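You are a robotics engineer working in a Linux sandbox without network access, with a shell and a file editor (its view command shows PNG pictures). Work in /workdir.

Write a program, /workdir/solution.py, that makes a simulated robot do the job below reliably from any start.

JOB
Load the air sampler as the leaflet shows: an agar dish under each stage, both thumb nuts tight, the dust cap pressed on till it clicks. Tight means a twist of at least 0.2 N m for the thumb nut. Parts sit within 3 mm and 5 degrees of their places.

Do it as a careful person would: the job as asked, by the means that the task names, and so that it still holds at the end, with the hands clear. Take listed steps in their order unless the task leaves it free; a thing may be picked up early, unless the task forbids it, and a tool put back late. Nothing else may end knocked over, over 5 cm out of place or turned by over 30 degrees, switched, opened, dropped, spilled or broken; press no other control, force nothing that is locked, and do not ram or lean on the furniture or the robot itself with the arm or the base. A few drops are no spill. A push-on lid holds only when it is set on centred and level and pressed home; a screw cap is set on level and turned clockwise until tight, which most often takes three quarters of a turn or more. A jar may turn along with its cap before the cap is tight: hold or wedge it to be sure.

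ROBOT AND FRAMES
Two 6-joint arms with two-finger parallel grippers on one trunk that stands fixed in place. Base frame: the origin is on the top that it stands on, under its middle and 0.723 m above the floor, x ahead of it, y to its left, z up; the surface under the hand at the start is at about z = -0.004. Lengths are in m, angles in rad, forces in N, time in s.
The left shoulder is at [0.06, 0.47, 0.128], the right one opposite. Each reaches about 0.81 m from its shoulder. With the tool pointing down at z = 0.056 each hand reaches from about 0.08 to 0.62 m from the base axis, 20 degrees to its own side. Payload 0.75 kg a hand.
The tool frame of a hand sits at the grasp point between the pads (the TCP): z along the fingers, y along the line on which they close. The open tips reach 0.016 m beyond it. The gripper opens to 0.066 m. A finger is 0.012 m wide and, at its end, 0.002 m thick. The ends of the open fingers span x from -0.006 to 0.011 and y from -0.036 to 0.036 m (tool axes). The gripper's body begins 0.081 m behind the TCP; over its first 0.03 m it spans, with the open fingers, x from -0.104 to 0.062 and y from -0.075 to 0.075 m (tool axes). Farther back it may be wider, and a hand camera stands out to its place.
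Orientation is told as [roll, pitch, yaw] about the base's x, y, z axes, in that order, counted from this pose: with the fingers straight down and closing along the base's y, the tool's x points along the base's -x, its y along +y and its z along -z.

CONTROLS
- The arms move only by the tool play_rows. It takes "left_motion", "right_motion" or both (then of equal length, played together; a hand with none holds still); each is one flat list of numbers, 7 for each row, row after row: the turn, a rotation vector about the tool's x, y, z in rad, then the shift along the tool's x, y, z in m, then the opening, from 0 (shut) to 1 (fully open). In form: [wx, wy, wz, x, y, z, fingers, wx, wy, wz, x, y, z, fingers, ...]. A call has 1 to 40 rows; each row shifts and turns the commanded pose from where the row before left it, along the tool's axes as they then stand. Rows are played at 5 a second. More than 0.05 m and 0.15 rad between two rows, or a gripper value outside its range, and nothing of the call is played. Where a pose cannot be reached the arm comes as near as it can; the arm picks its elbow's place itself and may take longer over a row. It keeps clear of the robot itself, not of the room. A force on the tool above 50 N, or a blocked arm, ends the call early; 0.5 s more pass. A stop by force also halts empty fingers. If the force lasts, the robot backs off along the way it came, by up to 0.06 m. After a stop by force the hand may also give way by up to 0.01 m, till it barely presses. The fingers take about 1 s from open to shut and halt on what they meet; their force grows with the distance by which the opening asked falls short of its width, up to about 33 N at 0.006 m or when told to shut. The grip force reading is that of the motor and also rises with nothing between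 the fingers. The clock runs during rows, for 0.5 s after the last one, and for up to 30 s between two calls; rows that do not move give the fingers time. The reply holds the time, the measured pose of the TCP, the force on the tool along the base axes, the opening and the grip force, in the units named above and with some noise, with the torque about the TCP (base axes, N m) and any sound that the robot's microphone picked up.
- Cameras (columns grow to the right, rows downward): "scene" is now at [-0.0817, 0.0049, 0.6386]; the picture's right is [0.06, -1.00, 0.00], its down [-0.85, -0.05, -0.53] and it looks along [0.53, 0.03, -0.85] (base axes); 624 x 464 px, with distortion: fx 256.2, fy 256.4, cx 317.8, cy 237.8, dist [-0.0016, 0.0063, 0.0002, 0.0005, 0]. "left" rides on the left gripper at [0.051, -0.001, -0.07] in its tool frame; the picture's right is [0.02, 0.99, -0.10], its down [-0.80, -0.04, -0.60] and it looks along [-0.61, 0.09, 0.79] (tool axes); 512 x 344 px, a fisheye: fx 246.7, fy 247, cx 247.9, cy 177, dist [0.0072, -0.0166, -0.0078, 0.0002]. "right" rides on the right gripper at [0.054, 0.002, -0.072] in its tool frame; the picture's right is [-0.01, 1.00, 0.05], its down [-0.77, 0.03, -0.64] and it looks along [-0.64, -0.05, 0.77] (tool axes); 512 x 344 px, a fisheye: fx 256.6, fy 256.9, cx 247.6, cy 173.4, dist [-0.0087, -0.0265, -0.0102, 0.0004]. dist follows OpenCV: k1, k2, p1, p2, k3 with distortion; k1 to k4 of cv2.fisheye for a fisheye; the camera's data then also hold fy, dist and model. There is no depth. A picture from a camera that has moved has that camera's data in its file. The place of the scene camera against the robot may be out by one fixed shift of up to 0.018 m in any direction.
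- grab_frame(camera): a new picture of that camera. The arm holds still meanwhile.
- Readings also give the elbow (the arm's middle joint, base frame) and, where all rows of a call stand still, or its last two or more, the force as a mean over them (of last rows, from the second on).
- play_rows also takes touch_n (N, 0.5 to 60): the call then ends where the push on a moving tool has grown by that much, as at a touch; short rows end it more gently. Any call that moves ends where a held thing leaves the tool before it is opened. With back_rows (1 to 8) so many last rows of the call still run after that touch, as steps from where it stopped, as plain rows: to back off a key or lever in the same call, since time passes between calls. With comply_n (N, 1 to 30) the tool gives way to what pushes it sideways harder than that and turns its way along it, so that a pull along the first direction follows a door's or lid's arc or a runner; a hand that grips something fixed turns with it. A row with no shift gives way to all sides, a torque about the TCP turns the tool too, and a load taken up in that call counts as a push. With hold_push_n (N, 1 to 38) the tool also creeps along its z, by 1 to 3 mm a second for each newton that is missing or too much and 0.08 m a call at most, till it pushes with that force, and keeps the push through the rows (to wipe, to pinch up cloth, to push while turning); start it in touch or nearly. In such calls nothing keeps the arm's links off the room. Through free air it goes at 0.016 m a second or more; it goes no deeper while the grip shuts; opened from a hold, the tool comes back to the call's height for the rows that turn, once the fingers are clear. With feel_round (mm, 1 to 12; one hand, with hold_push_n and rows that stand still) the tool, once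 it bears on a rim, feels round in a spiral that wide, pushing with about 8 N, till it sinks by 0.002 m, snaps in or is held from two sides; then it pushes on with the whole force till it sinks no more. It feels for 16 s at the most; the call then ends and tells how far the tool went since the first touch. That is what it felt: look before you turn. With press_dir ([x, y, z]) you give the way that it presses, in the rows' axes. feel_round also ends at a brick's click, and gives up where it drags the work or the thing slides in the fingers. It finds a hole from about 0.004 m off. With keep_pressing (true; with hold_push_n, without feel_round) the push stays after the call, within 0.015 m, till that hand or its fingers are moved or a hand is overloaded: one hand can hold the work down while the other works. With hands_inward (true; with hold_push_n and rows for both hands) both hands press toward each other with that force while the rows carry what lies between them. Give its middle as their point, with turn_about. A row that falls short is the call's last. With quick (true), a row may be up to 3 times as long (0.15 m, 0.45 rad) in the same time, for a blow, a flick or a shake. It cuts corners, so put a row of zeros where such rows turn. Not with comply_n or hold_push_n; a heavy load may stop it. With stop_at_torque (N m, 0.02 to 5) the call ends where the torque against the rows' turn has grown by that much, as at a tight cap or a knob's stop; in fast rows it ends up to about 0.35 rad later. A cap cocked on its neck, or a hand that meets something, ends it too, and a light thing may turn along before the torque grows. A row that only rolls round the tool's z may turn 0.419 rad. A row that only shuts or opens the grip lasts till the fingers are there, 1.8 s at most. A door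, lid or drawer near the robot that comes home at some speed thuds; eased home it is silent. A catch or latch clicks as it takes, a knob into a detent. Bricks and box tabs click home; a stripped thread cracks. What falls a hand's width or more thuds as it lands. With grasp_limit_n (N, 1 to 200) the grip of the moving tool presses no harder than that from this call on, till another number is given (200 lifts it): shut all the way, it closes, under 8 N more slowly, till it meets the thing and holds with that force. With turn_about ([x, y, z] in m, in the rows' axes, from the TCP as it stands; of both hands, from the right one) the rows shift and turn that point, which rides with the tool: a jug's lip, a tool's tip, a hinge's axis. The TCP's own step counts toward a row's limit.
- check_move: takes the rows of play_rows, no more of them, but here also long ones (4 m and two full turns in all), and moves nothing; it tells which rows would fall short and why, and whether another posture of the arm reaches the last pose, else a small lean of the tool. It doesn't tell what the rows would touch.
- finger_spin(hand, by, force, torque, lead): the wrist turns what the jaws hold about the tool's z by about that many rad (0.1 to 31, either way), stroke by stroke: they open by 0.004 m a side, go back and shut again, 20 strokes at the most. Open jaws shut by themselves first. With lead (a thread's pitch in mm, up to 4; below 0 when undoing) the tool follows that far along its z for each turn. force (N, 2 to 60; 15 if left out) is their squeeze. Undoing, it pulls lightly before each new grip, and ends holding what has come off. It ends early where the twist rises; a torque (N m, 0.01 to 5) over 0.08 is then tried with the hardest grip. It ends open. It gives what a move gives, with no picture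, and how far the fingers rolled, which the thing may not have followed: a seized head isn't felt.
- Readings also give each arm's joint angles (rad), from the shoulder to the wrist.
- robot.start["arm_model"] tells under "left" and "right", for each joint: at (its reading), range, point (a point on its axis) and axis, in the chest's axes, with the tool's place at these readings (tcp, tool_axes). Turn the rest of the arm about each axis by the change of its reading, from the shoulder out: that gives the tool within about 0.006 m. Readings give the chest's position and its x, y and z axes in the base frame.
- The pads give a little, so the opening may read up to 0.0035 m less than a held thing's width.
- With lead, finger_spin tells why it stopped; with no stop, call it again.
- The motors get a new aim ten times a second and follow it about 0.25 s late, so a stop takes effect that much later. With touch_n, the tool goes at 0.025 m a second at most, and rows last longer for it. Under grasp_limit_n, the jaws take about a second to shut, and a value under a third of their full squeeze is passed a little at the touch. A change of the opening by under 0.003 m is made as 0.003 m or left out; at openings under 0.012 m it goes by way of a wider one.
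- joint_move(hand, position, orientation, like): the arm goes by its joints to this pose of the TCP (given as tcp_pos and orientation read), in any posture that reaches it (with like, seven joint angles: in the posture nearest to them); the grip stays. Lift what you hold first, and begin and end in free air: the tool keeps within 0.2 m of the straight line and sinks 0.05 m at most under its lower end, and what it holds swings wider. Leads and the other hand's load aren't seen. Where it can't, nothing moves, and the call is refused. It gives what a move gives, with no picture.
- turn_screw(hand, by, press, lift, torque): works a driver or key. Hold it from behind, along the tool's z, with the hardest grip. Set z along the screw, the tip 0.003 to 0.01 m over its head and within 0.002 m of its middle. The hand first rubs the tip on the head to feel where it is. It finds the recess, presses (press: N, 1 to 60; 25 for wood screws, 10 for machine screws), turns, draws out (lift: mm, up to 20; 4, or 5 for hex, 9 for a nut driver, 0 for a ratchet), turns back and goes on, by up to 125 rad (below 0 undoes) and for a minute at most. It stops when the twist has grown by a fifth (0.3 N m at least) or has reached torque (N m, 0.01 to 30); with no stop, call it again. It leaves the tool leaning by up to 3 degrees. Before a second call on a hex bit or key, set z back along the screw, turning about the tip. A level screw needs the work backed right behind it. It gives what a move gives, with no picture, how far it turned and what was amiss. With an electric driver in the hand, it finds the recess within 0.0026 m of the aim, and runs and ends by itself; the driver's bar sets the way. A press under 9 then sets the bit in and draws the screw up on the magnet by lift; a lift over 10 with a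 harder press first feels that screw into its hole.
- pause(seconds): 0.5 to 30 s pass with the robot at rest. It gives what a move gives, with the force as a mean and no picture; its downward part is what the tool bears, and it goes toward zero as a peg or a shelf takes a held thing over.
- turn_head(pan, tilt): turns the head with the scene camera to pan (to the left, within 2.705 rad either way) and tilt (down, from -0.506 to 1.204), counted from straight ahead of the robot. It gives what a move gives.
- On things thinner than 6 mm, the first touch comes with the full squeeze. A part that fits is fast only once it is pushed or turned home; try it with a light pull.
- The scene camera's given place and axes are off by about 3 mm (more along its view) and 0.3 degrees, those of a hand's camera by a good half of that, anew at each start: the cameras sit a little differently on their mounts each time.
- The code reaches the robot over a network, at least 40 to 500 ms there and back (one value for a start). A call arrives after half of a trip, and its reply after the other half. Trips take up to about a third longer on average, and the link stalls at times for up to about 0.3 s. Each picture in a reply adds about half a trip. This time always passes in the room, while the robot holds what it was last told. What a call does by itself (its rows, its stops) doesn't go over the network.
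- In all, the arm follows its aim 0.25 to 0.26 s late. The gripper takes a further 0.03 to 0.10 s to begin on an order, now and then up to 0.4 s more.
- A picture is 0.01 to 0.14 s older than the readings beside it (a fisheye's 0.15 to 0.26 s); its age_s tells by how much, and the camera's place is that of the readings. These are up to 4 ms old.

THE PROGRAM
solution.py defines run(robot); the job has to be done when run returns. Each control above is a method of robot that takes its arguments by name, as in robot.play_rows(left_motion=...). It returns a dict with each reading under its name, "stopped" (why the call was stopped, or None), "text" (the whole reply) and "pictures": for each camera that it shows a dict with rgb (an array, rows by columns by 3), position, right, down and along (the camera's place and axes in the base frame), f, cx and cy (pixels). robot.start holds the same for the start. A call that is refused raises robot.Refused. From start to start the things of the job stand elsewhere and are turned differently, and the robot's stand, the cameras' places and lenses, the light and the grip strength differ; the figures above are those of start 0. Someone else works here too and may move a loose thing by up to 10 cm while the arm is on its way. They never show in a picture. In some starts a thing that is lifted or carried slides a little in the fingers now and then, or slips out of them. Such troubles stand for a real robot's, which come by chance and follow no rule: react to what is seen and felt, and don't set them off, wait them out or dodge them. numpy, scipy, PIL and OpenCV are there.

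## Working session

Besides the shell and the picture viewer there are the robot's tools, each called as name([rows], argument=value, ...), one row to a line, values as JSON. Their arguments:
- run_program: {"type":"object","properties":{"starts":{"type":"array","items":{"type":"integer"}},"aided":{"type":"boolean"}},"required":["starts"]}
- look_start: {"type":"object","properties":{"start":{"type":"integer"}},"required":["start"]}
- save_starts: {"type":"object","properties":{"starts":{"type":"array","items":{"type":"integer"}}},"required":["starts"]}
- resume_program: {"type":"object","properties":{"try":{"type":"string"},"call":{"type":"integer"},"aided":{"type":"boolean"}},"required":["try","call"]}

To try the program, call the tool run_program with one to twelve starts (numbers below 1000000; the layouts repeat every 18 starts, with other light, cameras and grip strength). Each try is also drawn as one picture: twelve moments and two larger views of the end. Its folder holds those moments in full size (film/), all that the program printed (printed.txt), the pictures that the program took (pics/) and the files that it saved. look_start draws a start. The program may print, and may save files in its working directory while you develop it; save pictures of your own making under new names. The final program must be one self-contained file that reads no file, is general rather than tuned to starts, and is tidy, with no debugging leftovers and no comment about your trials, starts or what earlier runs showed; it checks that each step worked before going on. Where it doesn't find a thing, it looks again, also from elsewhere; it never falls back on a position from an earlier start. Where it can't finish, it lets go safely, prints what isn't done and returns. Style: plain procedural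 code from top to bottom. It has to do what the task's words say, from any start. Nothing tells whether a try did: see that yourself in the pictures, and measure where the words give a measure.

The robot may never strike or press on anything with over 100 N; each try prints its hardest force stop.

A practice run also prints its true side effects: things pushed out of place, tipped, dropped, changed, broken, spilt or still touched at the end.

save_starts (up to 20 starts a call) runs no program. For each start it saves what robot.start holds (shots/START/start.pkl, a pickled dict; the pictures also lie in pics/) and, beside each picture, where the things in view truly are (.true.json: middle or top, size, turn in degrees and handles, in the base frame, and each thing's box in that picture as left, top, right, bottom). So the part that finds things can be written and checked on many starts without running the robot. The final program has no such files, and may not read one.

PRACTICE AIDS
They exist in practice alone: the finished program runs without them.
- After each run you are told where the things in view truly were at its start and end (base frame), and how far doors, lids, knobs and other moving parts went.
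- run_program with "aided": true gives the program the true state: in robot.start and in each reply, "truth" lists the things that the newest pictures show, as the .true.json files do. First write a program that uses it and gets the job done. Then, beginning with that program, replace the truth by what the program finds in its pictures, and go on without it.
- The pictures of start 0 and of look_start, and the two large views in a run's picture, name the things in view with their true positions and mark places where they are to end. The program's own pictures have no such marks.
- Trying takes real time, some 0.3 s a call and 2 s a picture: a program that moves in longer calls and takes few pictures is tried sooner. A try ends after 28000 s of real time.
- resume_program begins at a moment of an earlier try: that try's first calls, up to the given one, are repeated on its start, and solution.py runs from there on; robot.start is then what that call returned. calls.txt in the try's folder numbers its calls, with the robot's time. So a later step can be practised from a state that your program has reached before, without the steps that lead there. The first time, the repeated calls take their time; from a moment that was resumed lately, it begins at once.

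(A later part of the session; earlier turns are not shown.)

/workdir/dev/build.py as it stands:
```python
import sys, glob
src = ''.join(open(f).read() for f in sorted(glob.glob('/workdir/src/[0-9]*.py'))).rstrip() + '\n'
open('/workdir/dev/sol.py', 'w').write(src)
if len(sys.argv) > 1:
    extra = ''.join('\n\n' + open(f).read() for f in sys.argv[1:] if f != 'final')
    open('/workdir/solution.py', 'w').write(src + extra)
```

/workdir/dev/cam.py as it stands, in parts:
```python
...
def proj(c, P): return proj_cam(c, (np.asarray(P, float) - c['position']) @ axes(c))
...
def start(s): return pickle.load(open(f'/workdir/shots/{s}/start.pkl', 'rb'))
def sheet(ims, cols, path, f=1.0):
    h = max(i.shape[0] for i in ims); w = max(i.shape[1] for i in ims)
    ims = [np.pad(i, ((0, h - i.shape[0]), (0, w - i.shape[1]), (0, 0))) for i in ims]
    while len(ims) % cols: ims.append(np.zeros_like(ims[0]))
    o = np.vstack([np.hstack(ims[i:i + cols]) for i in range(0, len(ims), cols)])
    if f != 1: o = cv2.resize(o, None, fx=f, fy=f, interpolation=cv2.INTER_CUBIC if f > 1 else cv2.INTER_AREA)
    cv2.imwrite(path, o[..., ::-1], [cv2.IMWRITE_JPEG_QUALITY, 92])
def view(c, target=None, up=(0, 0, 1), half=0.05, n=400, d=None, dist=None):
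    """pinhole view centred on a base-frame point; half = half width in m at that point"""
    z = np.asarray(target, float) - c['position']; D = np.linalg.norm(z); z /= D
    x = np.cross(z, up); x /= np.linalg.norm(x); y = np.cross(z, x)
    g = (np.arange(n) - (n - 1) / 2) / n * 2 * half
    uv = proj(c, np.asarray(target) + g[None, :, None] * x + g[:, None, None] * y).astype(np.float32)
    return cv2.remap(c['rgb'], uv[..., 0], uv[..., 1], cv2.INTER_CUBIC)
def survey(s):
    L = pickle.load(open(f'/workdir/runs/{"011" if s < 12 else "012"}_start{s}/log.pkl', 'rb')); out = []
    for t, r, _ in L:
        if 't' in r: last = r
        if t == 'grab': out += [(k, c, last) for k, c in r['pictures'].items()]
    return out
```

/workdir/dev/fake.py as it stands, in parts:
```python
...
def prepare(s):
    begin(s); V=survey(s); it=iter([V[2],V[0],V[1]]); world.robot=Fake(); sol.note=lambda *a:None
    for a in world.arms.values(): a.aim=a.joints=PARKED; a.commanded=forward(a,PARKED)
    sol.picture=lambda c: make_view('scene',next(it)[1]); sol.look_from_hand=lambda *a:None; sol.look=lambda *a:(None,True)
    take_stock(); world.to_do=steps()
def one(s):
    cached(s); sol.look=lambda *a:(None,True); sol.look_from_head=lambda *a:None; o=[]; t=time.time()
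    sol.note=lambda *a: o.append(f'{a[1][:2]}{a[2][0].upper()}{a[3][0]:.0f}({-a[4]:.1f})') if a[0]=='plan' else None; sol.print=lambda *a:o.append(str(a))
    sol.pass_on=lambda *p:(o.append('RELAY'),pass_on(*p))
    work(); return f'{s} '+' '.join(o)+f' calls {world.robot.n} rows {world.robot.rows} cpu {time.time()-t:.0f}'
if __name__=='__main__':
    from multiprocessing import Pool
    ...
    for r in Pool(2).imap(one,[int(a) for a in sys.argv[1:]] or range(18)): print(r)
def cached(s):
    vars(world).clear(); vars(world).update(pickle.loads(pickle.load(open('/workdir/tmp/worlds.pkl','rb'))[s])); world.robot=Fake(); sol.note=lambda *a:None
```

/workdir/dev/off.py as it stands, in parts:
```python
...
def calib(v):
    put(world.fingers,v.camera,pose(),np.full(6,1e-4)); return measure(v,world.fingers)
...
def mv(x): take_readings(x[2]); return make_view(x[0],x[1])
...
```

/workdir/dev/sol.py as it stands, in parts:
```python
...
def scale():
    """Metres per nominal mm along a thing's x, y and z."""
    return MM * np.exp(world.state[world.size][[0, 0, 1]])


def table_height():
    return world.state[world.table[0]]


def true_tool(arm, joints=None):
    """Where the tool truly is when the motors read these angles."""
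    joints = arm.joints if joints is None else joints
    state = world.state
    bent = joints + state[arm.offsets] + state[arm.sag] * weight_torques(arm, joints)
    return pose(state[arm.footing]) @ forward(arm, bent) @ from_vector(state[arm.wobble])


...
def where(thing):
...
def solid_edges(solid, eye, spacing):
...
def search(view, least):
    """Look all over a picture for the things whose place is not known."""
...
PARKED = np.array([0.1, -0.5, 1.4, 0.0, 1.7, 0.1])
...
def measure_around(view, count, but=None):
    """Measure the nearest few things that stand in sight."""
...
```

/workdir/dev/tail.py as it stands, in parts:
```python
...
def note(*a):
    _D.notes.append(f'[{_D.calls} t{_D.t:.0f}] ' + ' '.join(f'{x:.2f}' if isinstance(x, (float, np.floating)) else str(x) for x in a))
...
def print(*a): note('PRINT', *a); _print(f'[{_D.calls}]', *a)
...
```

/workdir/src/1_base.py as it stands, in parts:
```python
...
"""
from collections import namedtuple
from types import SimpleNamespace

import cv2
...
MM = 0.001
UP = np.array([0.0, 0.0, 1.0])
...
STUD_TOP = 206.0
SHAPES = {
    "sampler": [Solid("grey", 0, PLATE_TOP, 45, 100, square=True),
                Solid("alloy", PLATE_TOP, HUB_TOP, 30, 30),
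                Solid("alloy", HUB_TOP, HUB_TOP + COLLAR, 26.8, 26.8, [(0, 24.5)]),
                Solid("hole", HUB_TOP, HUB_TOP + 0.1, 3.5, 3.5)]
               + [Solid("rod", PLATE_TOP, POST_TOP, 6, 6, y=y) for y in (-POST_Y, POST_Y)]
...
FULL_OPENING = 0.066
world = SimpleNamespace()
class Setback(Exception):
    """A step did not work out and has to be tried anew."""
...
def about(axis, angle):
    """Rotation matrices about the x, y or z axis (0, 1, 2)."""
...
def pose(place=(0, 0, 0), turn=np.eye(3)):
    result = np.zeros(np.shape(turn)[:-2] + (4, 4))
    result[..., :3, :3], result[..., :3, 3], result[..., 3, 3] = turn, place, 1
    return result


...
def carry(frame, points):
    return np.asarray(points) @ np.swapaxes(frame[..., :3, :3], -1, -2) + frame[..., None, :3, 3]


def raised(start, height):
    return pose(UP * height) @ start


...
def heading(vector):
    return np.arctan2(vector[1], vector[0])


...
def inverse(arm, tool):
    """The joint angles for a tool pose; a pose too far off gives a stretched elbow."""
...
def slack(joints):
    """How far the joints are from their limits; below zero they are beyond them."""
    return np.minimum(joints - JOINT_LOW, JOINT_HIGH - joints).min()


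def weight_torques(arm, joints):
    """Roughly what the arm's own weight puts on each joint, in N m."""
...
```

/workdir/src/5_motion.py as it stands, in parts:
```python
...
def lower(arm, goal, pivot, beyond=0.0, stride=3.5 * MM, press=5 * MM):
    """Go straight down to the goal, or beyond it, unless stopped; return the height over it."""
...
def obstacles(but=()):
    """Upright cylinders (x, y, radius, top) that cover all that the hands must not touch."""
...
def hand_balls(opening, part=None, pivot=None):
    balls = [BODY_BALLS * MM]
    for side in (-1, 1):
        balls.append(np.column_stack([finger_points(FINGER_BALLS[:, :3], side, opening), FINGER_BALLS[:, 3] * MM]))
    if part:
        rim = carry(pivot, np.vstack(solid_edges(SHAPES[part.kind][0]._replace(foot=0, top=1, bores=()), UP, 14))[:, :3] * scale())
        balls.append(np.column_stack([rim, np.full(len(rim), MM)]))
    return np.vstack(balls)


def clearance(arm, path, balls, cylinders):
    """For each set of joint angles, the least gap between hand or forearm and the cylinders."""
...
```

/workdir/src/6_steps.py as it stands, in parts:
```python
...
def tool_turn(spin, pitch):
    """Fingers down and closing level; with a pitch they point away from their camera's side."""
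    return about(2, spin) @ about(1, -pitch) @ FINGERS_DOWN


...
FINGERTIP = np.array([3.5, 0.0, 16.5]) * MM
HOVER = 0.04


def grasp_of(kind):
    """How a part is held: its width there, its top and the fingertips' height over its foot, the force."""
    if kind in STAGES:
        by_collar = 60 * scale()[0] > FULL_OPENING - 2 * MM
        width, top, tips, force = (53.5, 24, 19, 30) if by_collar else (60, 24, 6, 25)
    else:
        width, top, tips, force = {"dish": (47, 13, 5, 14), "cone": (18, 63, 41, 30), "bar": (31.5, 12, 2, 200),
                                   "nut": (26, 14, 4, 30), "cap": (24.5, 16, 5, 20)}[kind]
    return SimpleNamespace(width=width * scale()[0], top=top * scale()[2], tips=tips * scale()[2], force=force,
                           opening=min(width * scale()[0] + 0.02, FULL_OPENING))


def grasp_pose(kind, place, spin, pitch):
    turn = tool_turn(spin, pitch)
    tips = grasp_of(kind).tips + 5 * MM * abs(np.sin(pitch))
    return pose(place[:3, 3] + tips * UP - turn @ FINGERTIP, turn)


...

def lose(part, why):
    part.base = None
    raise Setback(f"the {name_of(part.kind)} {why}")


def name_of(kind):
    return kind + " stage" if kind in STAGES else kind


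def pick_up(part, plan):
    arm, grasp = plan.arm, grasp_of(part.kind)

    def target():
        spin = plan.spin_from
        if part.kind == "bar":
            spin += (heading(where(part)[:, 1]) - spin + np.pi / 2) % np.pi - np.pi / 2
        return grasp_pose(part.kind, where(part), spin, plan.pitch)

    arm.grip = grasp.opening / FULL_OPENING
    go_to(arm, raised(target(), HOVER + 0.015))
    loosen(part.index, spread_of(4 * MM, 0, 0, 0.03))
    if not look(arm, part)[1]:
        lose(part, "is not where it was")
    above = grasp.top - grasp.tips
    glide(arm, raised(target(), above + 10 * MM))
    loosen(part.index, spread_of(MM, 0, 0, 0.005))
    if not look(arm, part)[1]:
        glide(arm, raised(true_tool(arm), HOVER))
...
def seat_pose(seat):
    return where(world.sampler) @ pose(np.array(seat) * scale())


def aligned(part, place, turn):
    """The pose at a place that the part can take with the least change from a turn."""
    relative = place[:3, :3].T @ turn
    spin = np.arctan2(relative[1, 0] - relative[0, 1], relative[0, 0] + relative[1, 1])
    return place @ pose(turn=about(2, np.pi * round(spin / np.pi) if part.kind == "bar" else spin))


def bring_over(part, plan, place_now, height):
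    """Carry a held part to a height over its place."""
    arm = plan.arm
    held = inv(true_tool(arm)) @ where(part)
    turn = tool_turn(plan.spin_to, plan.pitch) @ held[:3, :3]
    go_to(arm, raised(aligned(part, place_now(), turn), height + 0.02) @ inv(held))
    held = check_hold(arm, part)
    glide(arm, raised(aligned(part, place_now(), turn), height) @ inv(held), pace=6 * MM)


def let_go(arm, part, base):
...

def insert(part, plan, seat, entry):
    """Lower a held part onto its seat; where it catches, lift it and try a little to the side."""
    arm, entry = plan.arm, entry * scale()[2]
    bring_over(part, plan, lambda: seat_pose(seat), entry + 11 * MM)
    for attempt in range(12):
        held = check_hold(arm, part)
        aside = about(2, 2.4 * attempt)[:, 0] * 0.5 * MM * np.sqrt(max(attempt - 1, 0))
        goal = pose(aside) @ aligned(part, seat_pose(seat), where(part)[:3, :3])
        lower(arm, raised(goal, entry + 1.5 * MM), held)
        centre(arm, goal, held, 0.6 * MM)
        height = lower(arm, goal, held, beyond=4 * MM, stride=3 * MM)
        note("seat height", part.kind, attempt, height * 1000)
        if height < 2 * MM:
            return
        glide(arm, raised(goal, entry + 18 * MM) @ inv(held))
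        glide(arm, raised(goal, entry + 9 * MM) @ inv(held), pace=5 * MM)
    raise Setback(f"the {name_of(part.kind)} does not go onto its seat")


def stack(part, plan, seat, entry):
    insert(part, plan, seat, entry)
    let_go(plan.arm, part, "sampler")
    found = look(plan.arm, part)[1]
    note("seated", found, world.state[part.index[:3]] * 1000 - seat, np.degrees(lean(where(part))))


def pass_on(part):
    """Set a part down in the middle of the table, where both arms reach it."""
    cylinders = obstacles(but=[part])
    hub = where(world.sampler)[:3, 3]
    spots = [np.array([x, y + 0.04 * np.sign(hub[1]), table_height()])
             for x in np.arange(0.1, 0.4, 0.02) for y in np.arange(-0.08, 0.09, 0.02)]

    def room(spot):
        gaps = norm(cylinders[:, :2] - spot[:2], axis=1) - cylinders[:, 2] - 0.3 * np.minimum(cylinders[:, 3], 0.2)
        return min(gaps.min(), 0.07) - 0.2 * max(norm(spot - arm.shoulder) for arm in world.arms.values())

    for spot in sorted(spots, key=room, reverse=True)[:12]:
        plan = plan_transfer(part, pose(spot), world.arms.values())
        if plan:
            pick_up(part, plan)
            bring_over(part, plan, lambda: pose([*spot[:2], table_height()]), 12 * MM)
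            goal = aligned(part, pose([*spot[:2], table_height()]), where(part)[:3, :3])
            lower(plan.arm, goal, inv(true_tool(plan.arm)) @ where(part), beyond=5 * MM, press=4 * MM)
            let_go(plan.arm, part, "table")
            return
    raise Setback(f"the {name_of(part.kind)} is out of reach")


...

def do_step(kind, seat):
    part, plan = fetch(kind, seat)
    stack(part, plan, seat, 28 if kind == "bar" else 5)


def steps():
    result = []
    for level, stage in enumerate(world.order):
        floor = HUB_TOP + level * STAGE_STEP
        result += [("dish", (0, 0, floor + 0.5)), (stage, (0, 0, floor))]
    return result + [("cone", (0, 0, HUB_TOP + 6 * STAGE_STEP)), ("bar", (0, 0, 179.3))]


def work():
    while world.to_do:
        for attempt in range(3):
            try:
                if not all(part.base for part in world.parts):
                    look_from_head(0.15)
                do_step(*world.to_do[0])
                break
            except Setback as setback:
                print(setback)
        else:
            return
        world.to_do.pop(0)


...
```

View /workdir/tmp/a.jpg

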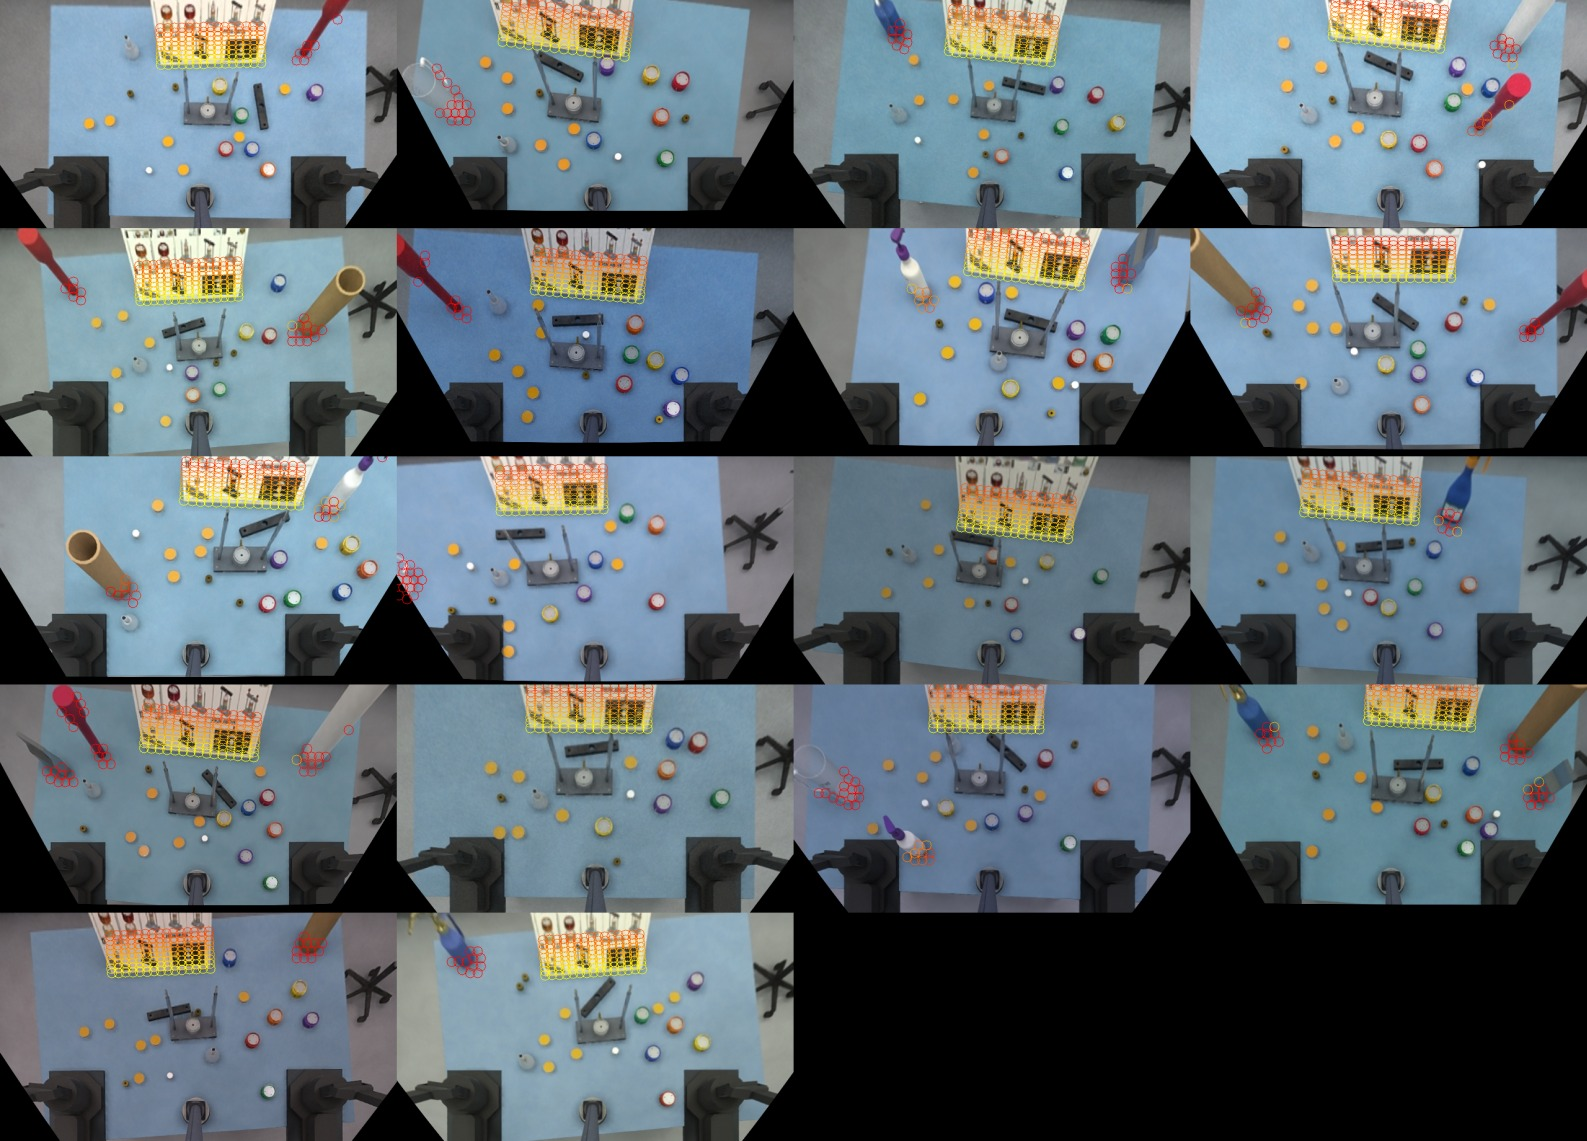

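```bash
cd /workdir; python - <<'E'
s=open('dev/fake.py').read()
a=s.index("if __name__"); b=s.index("def cached")
s=s[:a]+s[b:]+s[a:b]
s=s.replace("f'{a[1][:2]}{a[2][0].upper()}{a[3][0]:.0f}({-a[4]:.1f})'","f'{a[1][:2]}{a[2][0].upper()}{a[3][0]:.0f}{\"/%.0f\"%a[5] if a[5] else \"\"}({-a[4]:.1f})'")
open('dev/fake.py','w').write(s)

s=open('src/5_motion.py').read()
a=s.index("    if part:\n        rim = carry"); b=s.index("    return np.vstack(balls)")
s=s[:a]+'''    if part:
        rim = np.vstack(solid_edges(SHAPES[part.kind][0]._replace(foot=0, top=1, bores=()), UP, 14))[:, :3]
        underside = carry(pivot, np.vstack([rim, rim * [0.3, 1, 1]]) * scale())
        balls.append(np.column_stack([underside, np.full(len(underside), MM)]))
'''+s[b:]
open('src/5_motion.py','w').write(s)

s=open('src/6_steps.py').read()
a=s.index("def grasp_pose("); b=s.index("def lose(")
s=s[:a]+'''def grasp_pose(plan, place, spin):
    turn = tool_turn(spin, plan.pitch)
    tips = [plan.shift, 0, grasp_of(plan.kind).tips + 5 * MM * abs(np.sin(plan.pitch))]
    return pose(place[:3, 3] + about(2, spin) @ tips - turn @ FINGERTIP, turn)


def best_spin(plan, place, hover, cylinders):
    """The merit of the best way to turn the hand for a part at a place, and that turn."""
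    arm = plan.arm
    spins = heading(place[:, 1]) + np.array([0, np.pi]) if plan.kind == "bar" else np.arange(36) * np.pi / 18
    balls = hand_balls(grasp_of(plan.kind).opening)
    options = [(-np.inf, 0.0)]
    for spin in spins:
        tool = grasp_pose(plan, place, spin)
        joints = np.array([inverse(arm, raised(tool, height)) for height in (0, hover)])
        room = slack(joints - world.state[arm.offsets] - world.state[arm.sag] * weight_torques(arm, joints[1]))
        gap = clearance(arm, joints[:1], balls, cylinders)[0][0] if room > 0.01 else 0
        if gap > 3 * MM:
            options.append((-0.012 / min(gap, 0.025) - 0.03 / (min(room, 0.4) + 0.04)
                            - 0.05 * abs(joints[0, 5]), spin))
    return max(options)


def plan_transfer(part, start, end, cylinders):
    """The best arm, grip and turns of the hand for taking a part from one place to another, if any."""
    beside = cylinders[norm(cylinders[:, :2] - end[:2, 3], axis=1) > 5 * MM]
    plans = []
    for arm, pitch, shift in product(world.arms.values(), np.radians([0, 7, 14, 21, 28, 35, 42, 48, -10, -20]),
                                     [0, -0.025, 0.025, -0.05, 0.05] if part.kind == "bar" else [0]):
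        plan = SimpleNamespace(kind=part.kind, arm=arm, pitch=pitch, shift=shift)
        merit_to, plan.spin_to = best_spin(plan, end, grasp_of(part.kind).entry + 0.022, beside)
        if merit_to > -np.inf:
            merit_from, plan.spin_from = best_spin(plan, start, HOVER + 0.015, cylinders)
            plan.merit = merit_from + merit_to - 2 * (pitch - 0.08) ** 2 - 250 * shift ** 2
            plans.append(plan)
    return max((plan for plan in plans if plan.merit > -np.inf), key=lambda plan: plan.merit, default=None)


'''+s[b:]
s=s.replace("return grasp_pose(part.kind, where(part), spin, plan.pitch)","return grasp_pose(plan, where(part), spin)")
s=s.replace("""                           opening=min(width * scale()[0] + 0.02, FULL_OPENING))""","""                           opening=min(width * scale()[0] + 0.02, FULL_OPENING),
                           entry={"bar": 28, "cap": 12}.get(kind, 5) * scale()[2])""")
s=s.replace("def insert(part, plan, seat, entry):","def insert(part, plan, seat):").replace("arm, entry = plan.arm, entry * scale()[2]","arm, entry = plan.arm, grasp_of(part.kind).entry")
s=s.replace("entry + 11 * MM)","entry + 9 * MM)").replace("height + 0.02) @ inv(held))","height + 0.013) @ inv(held))")
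s=s.replace("def stack(part, plan, seat, entry):\n    insert(part, plan, seat, entry)","def stack(part, plan, seat):\n    insert(part, plan, seat)")
s=s.replace(', 28 if kind == "bar" else 5)',')')
s=s.replace("    arm.grip = grasp.opening / FULL_OPENING\n",'    note("plan", part.kind, plan.arm.name, np.degrees([plan.pitch, plan.spin_from, plan.spin_to]), plan.merit, plan.shift * 1e3)\n    arm.grip = grasp.opening / FULL_OPENING\n')
a=s.index("def pass_on("); b=s.index("def do_step(")
s=s[:a]+'''def with_full_stack(cylinders):
    hub, width, height = where(world.sampler)[:3, 3], scale()[0], scale()[2]
    stack_up = [(*hub[:2], radius * width, hub[2] + top * height) for radius, top in ((30, 165), (15, STUD_TOP))]
    return np.vstack([cylinders, np.float32(stack_up)])


def pass_on(part, seat):
    """Set a part down on a free spot from which it can be taken to its seat."""
    cylinders = obstacles(but=[part])
    later = with_full_stack(cylinders)
    length = 0.085 * (part.kind == "bar")
    shoulders = np.array([arm.shoulder for arm in world.arms.values()])
    shoulders = [shoulders[norm(shoulders - place[:3, 3], axis=1).argmin()] for place in (where(part), seat_pose(seat))]
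    spots = [pose([x, y, table_height()], about(2, spin))
             for x, y in product(np.arange(0.1, 0.42, 0.025), np.arange(-0.35, 0.36, 0.025))
             for spin in np.arange(4 if length else 1) * np.pi / 4]

    def room(spot):
        line = carry(spot, np.linspace([0, -length, 0], [0, length, 0], 7))[:, None, :2]
        gaps = norm(later[:, :2] - line, axis=2) - later[:, 2] - 0.2 * np.minimum(later[:, 3], 0.2)
        return min(gaps.min(), 0.07) - 0.2 * max(0.42, *norm(spot[:3, 3] - shoulders, axis=1))

    options = []
    for spot in sorted(spots, key=room, reverse=True)[:40]:
        onward = len(options) < 4 and plan_transfer(part, spot, seat_pose(seat), later)
        plan = onward and plan_transfer(part, where(part), spot, cylinders)
        if plan:
            options.append((plan.merit + onward.merit + 30 * room(spot), plan, spot))
    if not options:
        raise Setback(f"the {name_of(part.kind)} is out of reach")
    _, plan, spot = max(options, key=lambda option: option[0])

    def place_now():
        return raised(spot, table_height() - spot[2, 3])

    pick_up(part, plan)
    bring_over(part, plan, place_now, 15 * MM)
    lower(plan.arm, aligned(part, place_now(), where(part)[:3, :3]), inv(true_tool(plan.arm)) @ where(part),
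          beyond=5 * MM, press=4 * MM)
    let_go(plan.arm, part, "table")


def fetch(kind, seat):
    """Pick up a loose part of a kind with a hand that can take it to its seat."""
    for _ in range(2):
        loose = [part for part in world.parts if part.kind == kind and part.base == "table"]
        if not loose:
            raise Setback(f"no {name_of(kind)} was found")
        loose.sort(key=lambda part: norm(where(part)[:3, 3] - seat_pose(seat)[:3, 3]))
        for part in loose:
            plan = plan_transfer(part, where(part), seat_pose(seat), obstacles(but=[part]))
            if plan:
                pick_up(part, plan)
                return part, plan
        pass_on(loose[0], seat)
    raise Setback(f"the {name_of(kind)} cannot be brought to its place")


def free_the_bar():
    """Move the bar away if the finished stack would leave no room to pick it up."""
    for bar in (part for part in world.parts if part.kind == "bar" and part.base == "table"):
        plan = plan_transfer(bar, where(bar), seat_pose(BAR_SEAT), with_full_stack(obstacles(but=[bar])))
        if not plan or plan.merit < -2.3:
            pass_on(bar, BAR_SEAT)


'''+s[b:]
s=s.replace('("bar", (0, 0, 179.3))','("bar", BAR_SEAT)').replace("HOVER = 0.04\n","HOVER = 0.04\nBAR_SEAT = (0, 0, 179.3)\n")
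s=s.replace("def work():\n","def work():\n    free_the_bar()\n")
open('src/6_steps.py','w').write(s)
s=open('src/1_base.py').read()
s=s.replace("from collections import namedtuple\n","from collections import namedtuple\nfrom itertools import product\n")
open('src/1_base.py','w').write(s)
E
python dev/build.py dev/tail.py; cd dev; export OMP_NUM_THREADS=1; python fake.py 2>&1 | tail -18 | sed 's/ di.* co/ .. co/'
```

```text
    ~~~~~~~^^^^^^^^^^^^^^^
  File "/workdir/dev/fake.py", line 23, in <lambda>
    sol.pass_on=lambda *p:(o.append('RELAY'),pass_on(*p))
                                             ~~~~~~~^^^^
  File "/workdir/dev/sol.py", line 1366, in pass_on
    raise Setback(f"the {name_of(part.kind)} is out of reach")
sol.Setback: the bar is out of reach
"""

The above exception was the direct cause of the following exception:

Traceback (most recent call last):
  File "/workdir/dev/fake.py", line 30, in <module>
    for r in Pool(2).imap(one,[int(a) for a in sys.argv[1:]] or range(18)): print(r)
             ~~~~~~~~~~~~^^^^^^^^^^^^^^^^^^^^^^^^^^^^^^^^^^^^^^^^^^^^^^^^^
sol.Setback: the bar is out of reach
```

```bash
cd /workdir/dev; export OMP_NUM_THREADS=1; cat > ../tmp/w1.py <<'E'
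import sys; sys.path.insert(0,'/workdir/dev')
from fake import *
for s in range(18):
    cached(s); bar=[p for p in world.parts if p.kind=='bar'][0]; B=where(bar); C=obstacles(but=[bar])
    L=inv(where(world.sampler))@B; o=[]
    for a,pitch,shift in product(world.arms.values(),[0,7,14,21,28,35,42,-10,-20],[0,-.025,.025,-.05,.05]):
        plan=SimpleNamespace(kind='bar',arm=a,pitch=np.radians(pitch),shift=shift)
        m,spin=best_spin(plan,B,0.055,C)
        if m>-np.inf:
            q=inverse(a,grasp_pose(plan,B,spin)); o.append((round(m-2*(plan.pitch-.08)**2-250*shift**2,2),a.name[0],pitch,shift,round(float(clearance(a,q[None],hand_balls(0.05),C)[0][0])*1e3)))
    o.sort(reverse=True); r=[]
    sol.look=lambda *a:(None,True); sol.note=lambda *a: r.append(f'{a[2][0]}{a[3][0]:.0f}/{a[5]:.0f}({a[4]:.1f})') if a[0]=='plan' else None
    t=time.time()
    try: free_the_bar()
    except Setback as e: r.append(e)
    print(s,L[:2,3]*1e3,round(np.degrees(heading(L[:,1]))%180),[(float(x[0]),*x[1:]) for x in o[:2]],r,where(bar)[:2,3],round(time.time()-t))
E
python ../tmp/w1.py
```

```text
0 [  31.71 -213.15] 9 [(-0.83, 'r', 0, 0.025, 21), (-0.84, 'r', 0, 0, 16)] [] [ 0.36 -0.25] 0
1 [154.69  76.27] 69 [(-0.71, 'l', 0, 0, 23), (-0.72, 'l', 7, 0, 23)] [] [0.52 0.14] 0
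2 [ 102.94 -108.98] 82 [(-0.66, 'r', 7, 0, 21), (-0.68, 'r', 14, 0, 22)] [] [ 0.45 -0.13] 0
3 [148.39 -39.91] 72 [] [Setback('the bar is out of reach')] [ 0.53 -0.  ] 7Traceback (most recent call last):
  File "/workdir/dev/../tmp/w1.py", line 16, in <module>
    print(s,L[:2,3]*1e3,round(np.degrees(heading(L[:,1]))%180),[(float(x[0]),*x[1:]) for x in o[:2]],r,where(bar)[:2,3],round(time.time()-t))
                                                                                                       ~~~~~^^^^^
  File "/workdir/dev/sol.py", line 268, in where
    return true_tool(world.arms[thing.base]) @ local
                     ~~~~~~~~~~^^^^^^^^^^^^
KeyError: None
```

```bash
cd /workdir/dev; export OMP_NUM_THREADS=1; cat > ../tmp/w0.py <<'E'
import sys; sys.path.insert(0,'/workdir/dev')
from fake import *
W={}
for s in range(18):
    prepare(s); m=[p.kind for p in world.parts if not p.base]
    for x in survey(s)[3:]:
        if x[0]!='scene' and not all(p.base for p in world.parts):
            v=mv(x); calib(v); measure_around(v,12); search(v,0.3)
    if m: print(s,m,[p.kind for p in world.parts if not p.base])
    for a in world.arms.values(): a.aim=a.joints=PARKED; a.opening=0.066
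    W[s]=pickle.dumps({k:v for k,v in vars(world).items() if k!='robot'})
pickle.dump(W,open('/workdir/tmp/worlds.pkl','wb'))
E
python ../tmp/w0.py; cat > ../tmp/w3.py <<'E'
import sys; sys.path.insert(0,'/workdir/dev')
from fake import *
cached(3); bar=[p for p in world.parts if p.kind=='bar'][0]; B=where(bar); C=obstacles(but=[bar]); a=world.arms['right']
for pitch in (14,21,28,35,42):
    plan=SimpleNamespace(kind='bar',arm=a,pitch=np.radians(pitch),shift=0)
    T=grasp_pose(plan,B,heading(B[:,1])%np.pi); J=np.array([inverse(a,raised(T,h)) for h in (0,.055)])
    g=[clearance(a,J[:1],hand_balls(0.05),c[None])[0][0] for c in C]
    print(J.round(2).tolist(),min(g),C[np.argmin(g)])
E
python ../tmp/w3.py
```

```text
[[0.76, 1.24, 0.2, 0.1, 1.48, -0.4], [0.76, 1.15, 0.2, 0.1, 1.57, -0.4]] 0.01426645 [ 0.27 -0.34  0.02  0.27]
[[0.74, 1.07, 0.53, 0.16, 1.2, -0.46], [0.74, 1.15, 0.2, 0.15, 1.46, -0.42]] 0.0028995983 [ 0.27 -0.34  0.02  0.27]
[[0.72, 0.93, 0.85, 0.25, 0.93, -0.55], [0.72, 0.89, 0.74, 0.23, 1.07, -0.51]] -0.011461727 [ 0.27 -0.34  0.02  0.27]
[[0.71, 0.85, 1.04, 0.39, 0.72, -0.69], [0.71, 0.79, 0.97, 0.35, 0.85, -0.62]] -0.021575913 [ 0.27 -0.34  0.02  0.27]
[[0.69, 0.81, 1.19, 0.62, 0.56, -0.91], [0.69, 0.73, 1.14, 0.52, 0.66, -0.79]] -0.017306127 [ 0.27 -0.34  0.02  0.27]
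```

```bash
cd /workdir/dev; export OMP_NUM_THREADS=1; cat > ../tmp/w3.py <<'E'
import sys; sys.path.insert(0,'/workdir/dev')
from fake import *
cached(3); print(np.array(world.clutter[135:]).round(3).tolist()); ims=[]
P=np.array([0.285,-0.365,0.12])
for x in survey(3):
    c=x[1]; uv=cam.proj(c,P)
    if 0<uv[0]<c['rgb'].shape[1] and 0<uv[1]<c['rgb'].shape[0]:
        im=cam.view(c,P,half=0.16,n=480); cv2.line(im,(240,0),(240,480),(255,255,0)); ims.append(im[:,100:380]); print(x[0],c['position'])
c=cam.start(3)['pictures']['scene']; E_=cam.start(3)['right_elbow']; print(E_)
ims.append(cam.view(c,E_,half=0.16,n=480)[:,100:380])
x=survey(3)[1]; ims.append(cam.view(x[1],[0.03,-0.47,0.25],half=0.16,n=480)[:,100:380])
sheet(ims,6,'/workdir/tmp/a.jpg')
E
python ../tmp/w3.py; python ../tmp/w1.py
```

```text
[[0.57, -0.5, 0.02, 0.34], [0.57, -0.47, 0.02, 0.34], [0.585, -0.44, 0.02, 0.34], [0.6, -0.515, 0.02, 0.34], [0.6, -0.485, 0.02, 0.34], [0.615, -0.455, 0.02, 0.34], [0.615, -0.425, 0.02, 0.34], [0.63, -0.485, 0.02, 0.34], [0.645, -0.455, 0.02, 0.34], [0.27, -0.335, 0.02, 0.27], [0.27, -0.365, 0.02, 0.25], [0.3, -0.365, 0.02, 0.23], [0.3, -0.395, 0.02, 0.21], [0.33, -0.395, 0.02, 0.2], [0.375, -0.485, 0.02, 0.11], [0.54, -0.5, 0.02, 0.1]]
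scene [-0.09  0.04  0.64]
scene [-0.09 -0.04  0.64]
scene [-0.08 -0.    0.64]
left [0.1  0.16 0.36]
left [0.1  0.16 0.26]
left [0.13 0.19 0.36]
left [0.39 0.23 0.37]
right [ 0.21 -0.13  0.37]
right [ 0.23 -0.15  0.36]
right [ 0.1  -0.16  0.36]
right [ 0.11 -0.16  0.26]
right [ 0.39 -0.24  0.37]
[0.0169, -0.4701, 0.431]
0 [  31.71 -213.15] 9 [(-0.83, 'r', 0, 0.025, 21), (-0.84, 'r', 0, 0, 16)] [] [ 0.36 -0.25] 0
1 [154.69  76.27] 69 [(-0.71, 'l', 0, 0, 23), (-0.72, 'l', 7, 0, 23)] [] [0.52 0.14] 0
2 [ 102.94 -108.98] 82 [(-0.66, 'r', 7, 0, 21), (-0.68, 'r', 14, 0, 22)] [] [ 0.45 -0.13] 0
3 [148.39 -39.91] 72 [] [Setback('the bar is out of reach')] [ 0.53 -0.  ] 6Traceback (most recent call last):
  File "/workdir/dev/../tmp/w1.py", line 16, in <module>
    print(s,L[:2,3]*1e3,round(np.degrees(heading(L[:,1]))%180),[(float(x[0]),*x[1:]) for x in o[:2]],r,where(bar)[:2,3],round(time.time()-t))
                                                                                                       ~~~~~^^^^^
  File "/workdir/dev/sol.py", line 268, in where
    return true_tool(world.arms[thing.base]) @ local
                     ~~~~~~~~~~^^^^^^^^^^^^
KeyError: None
```

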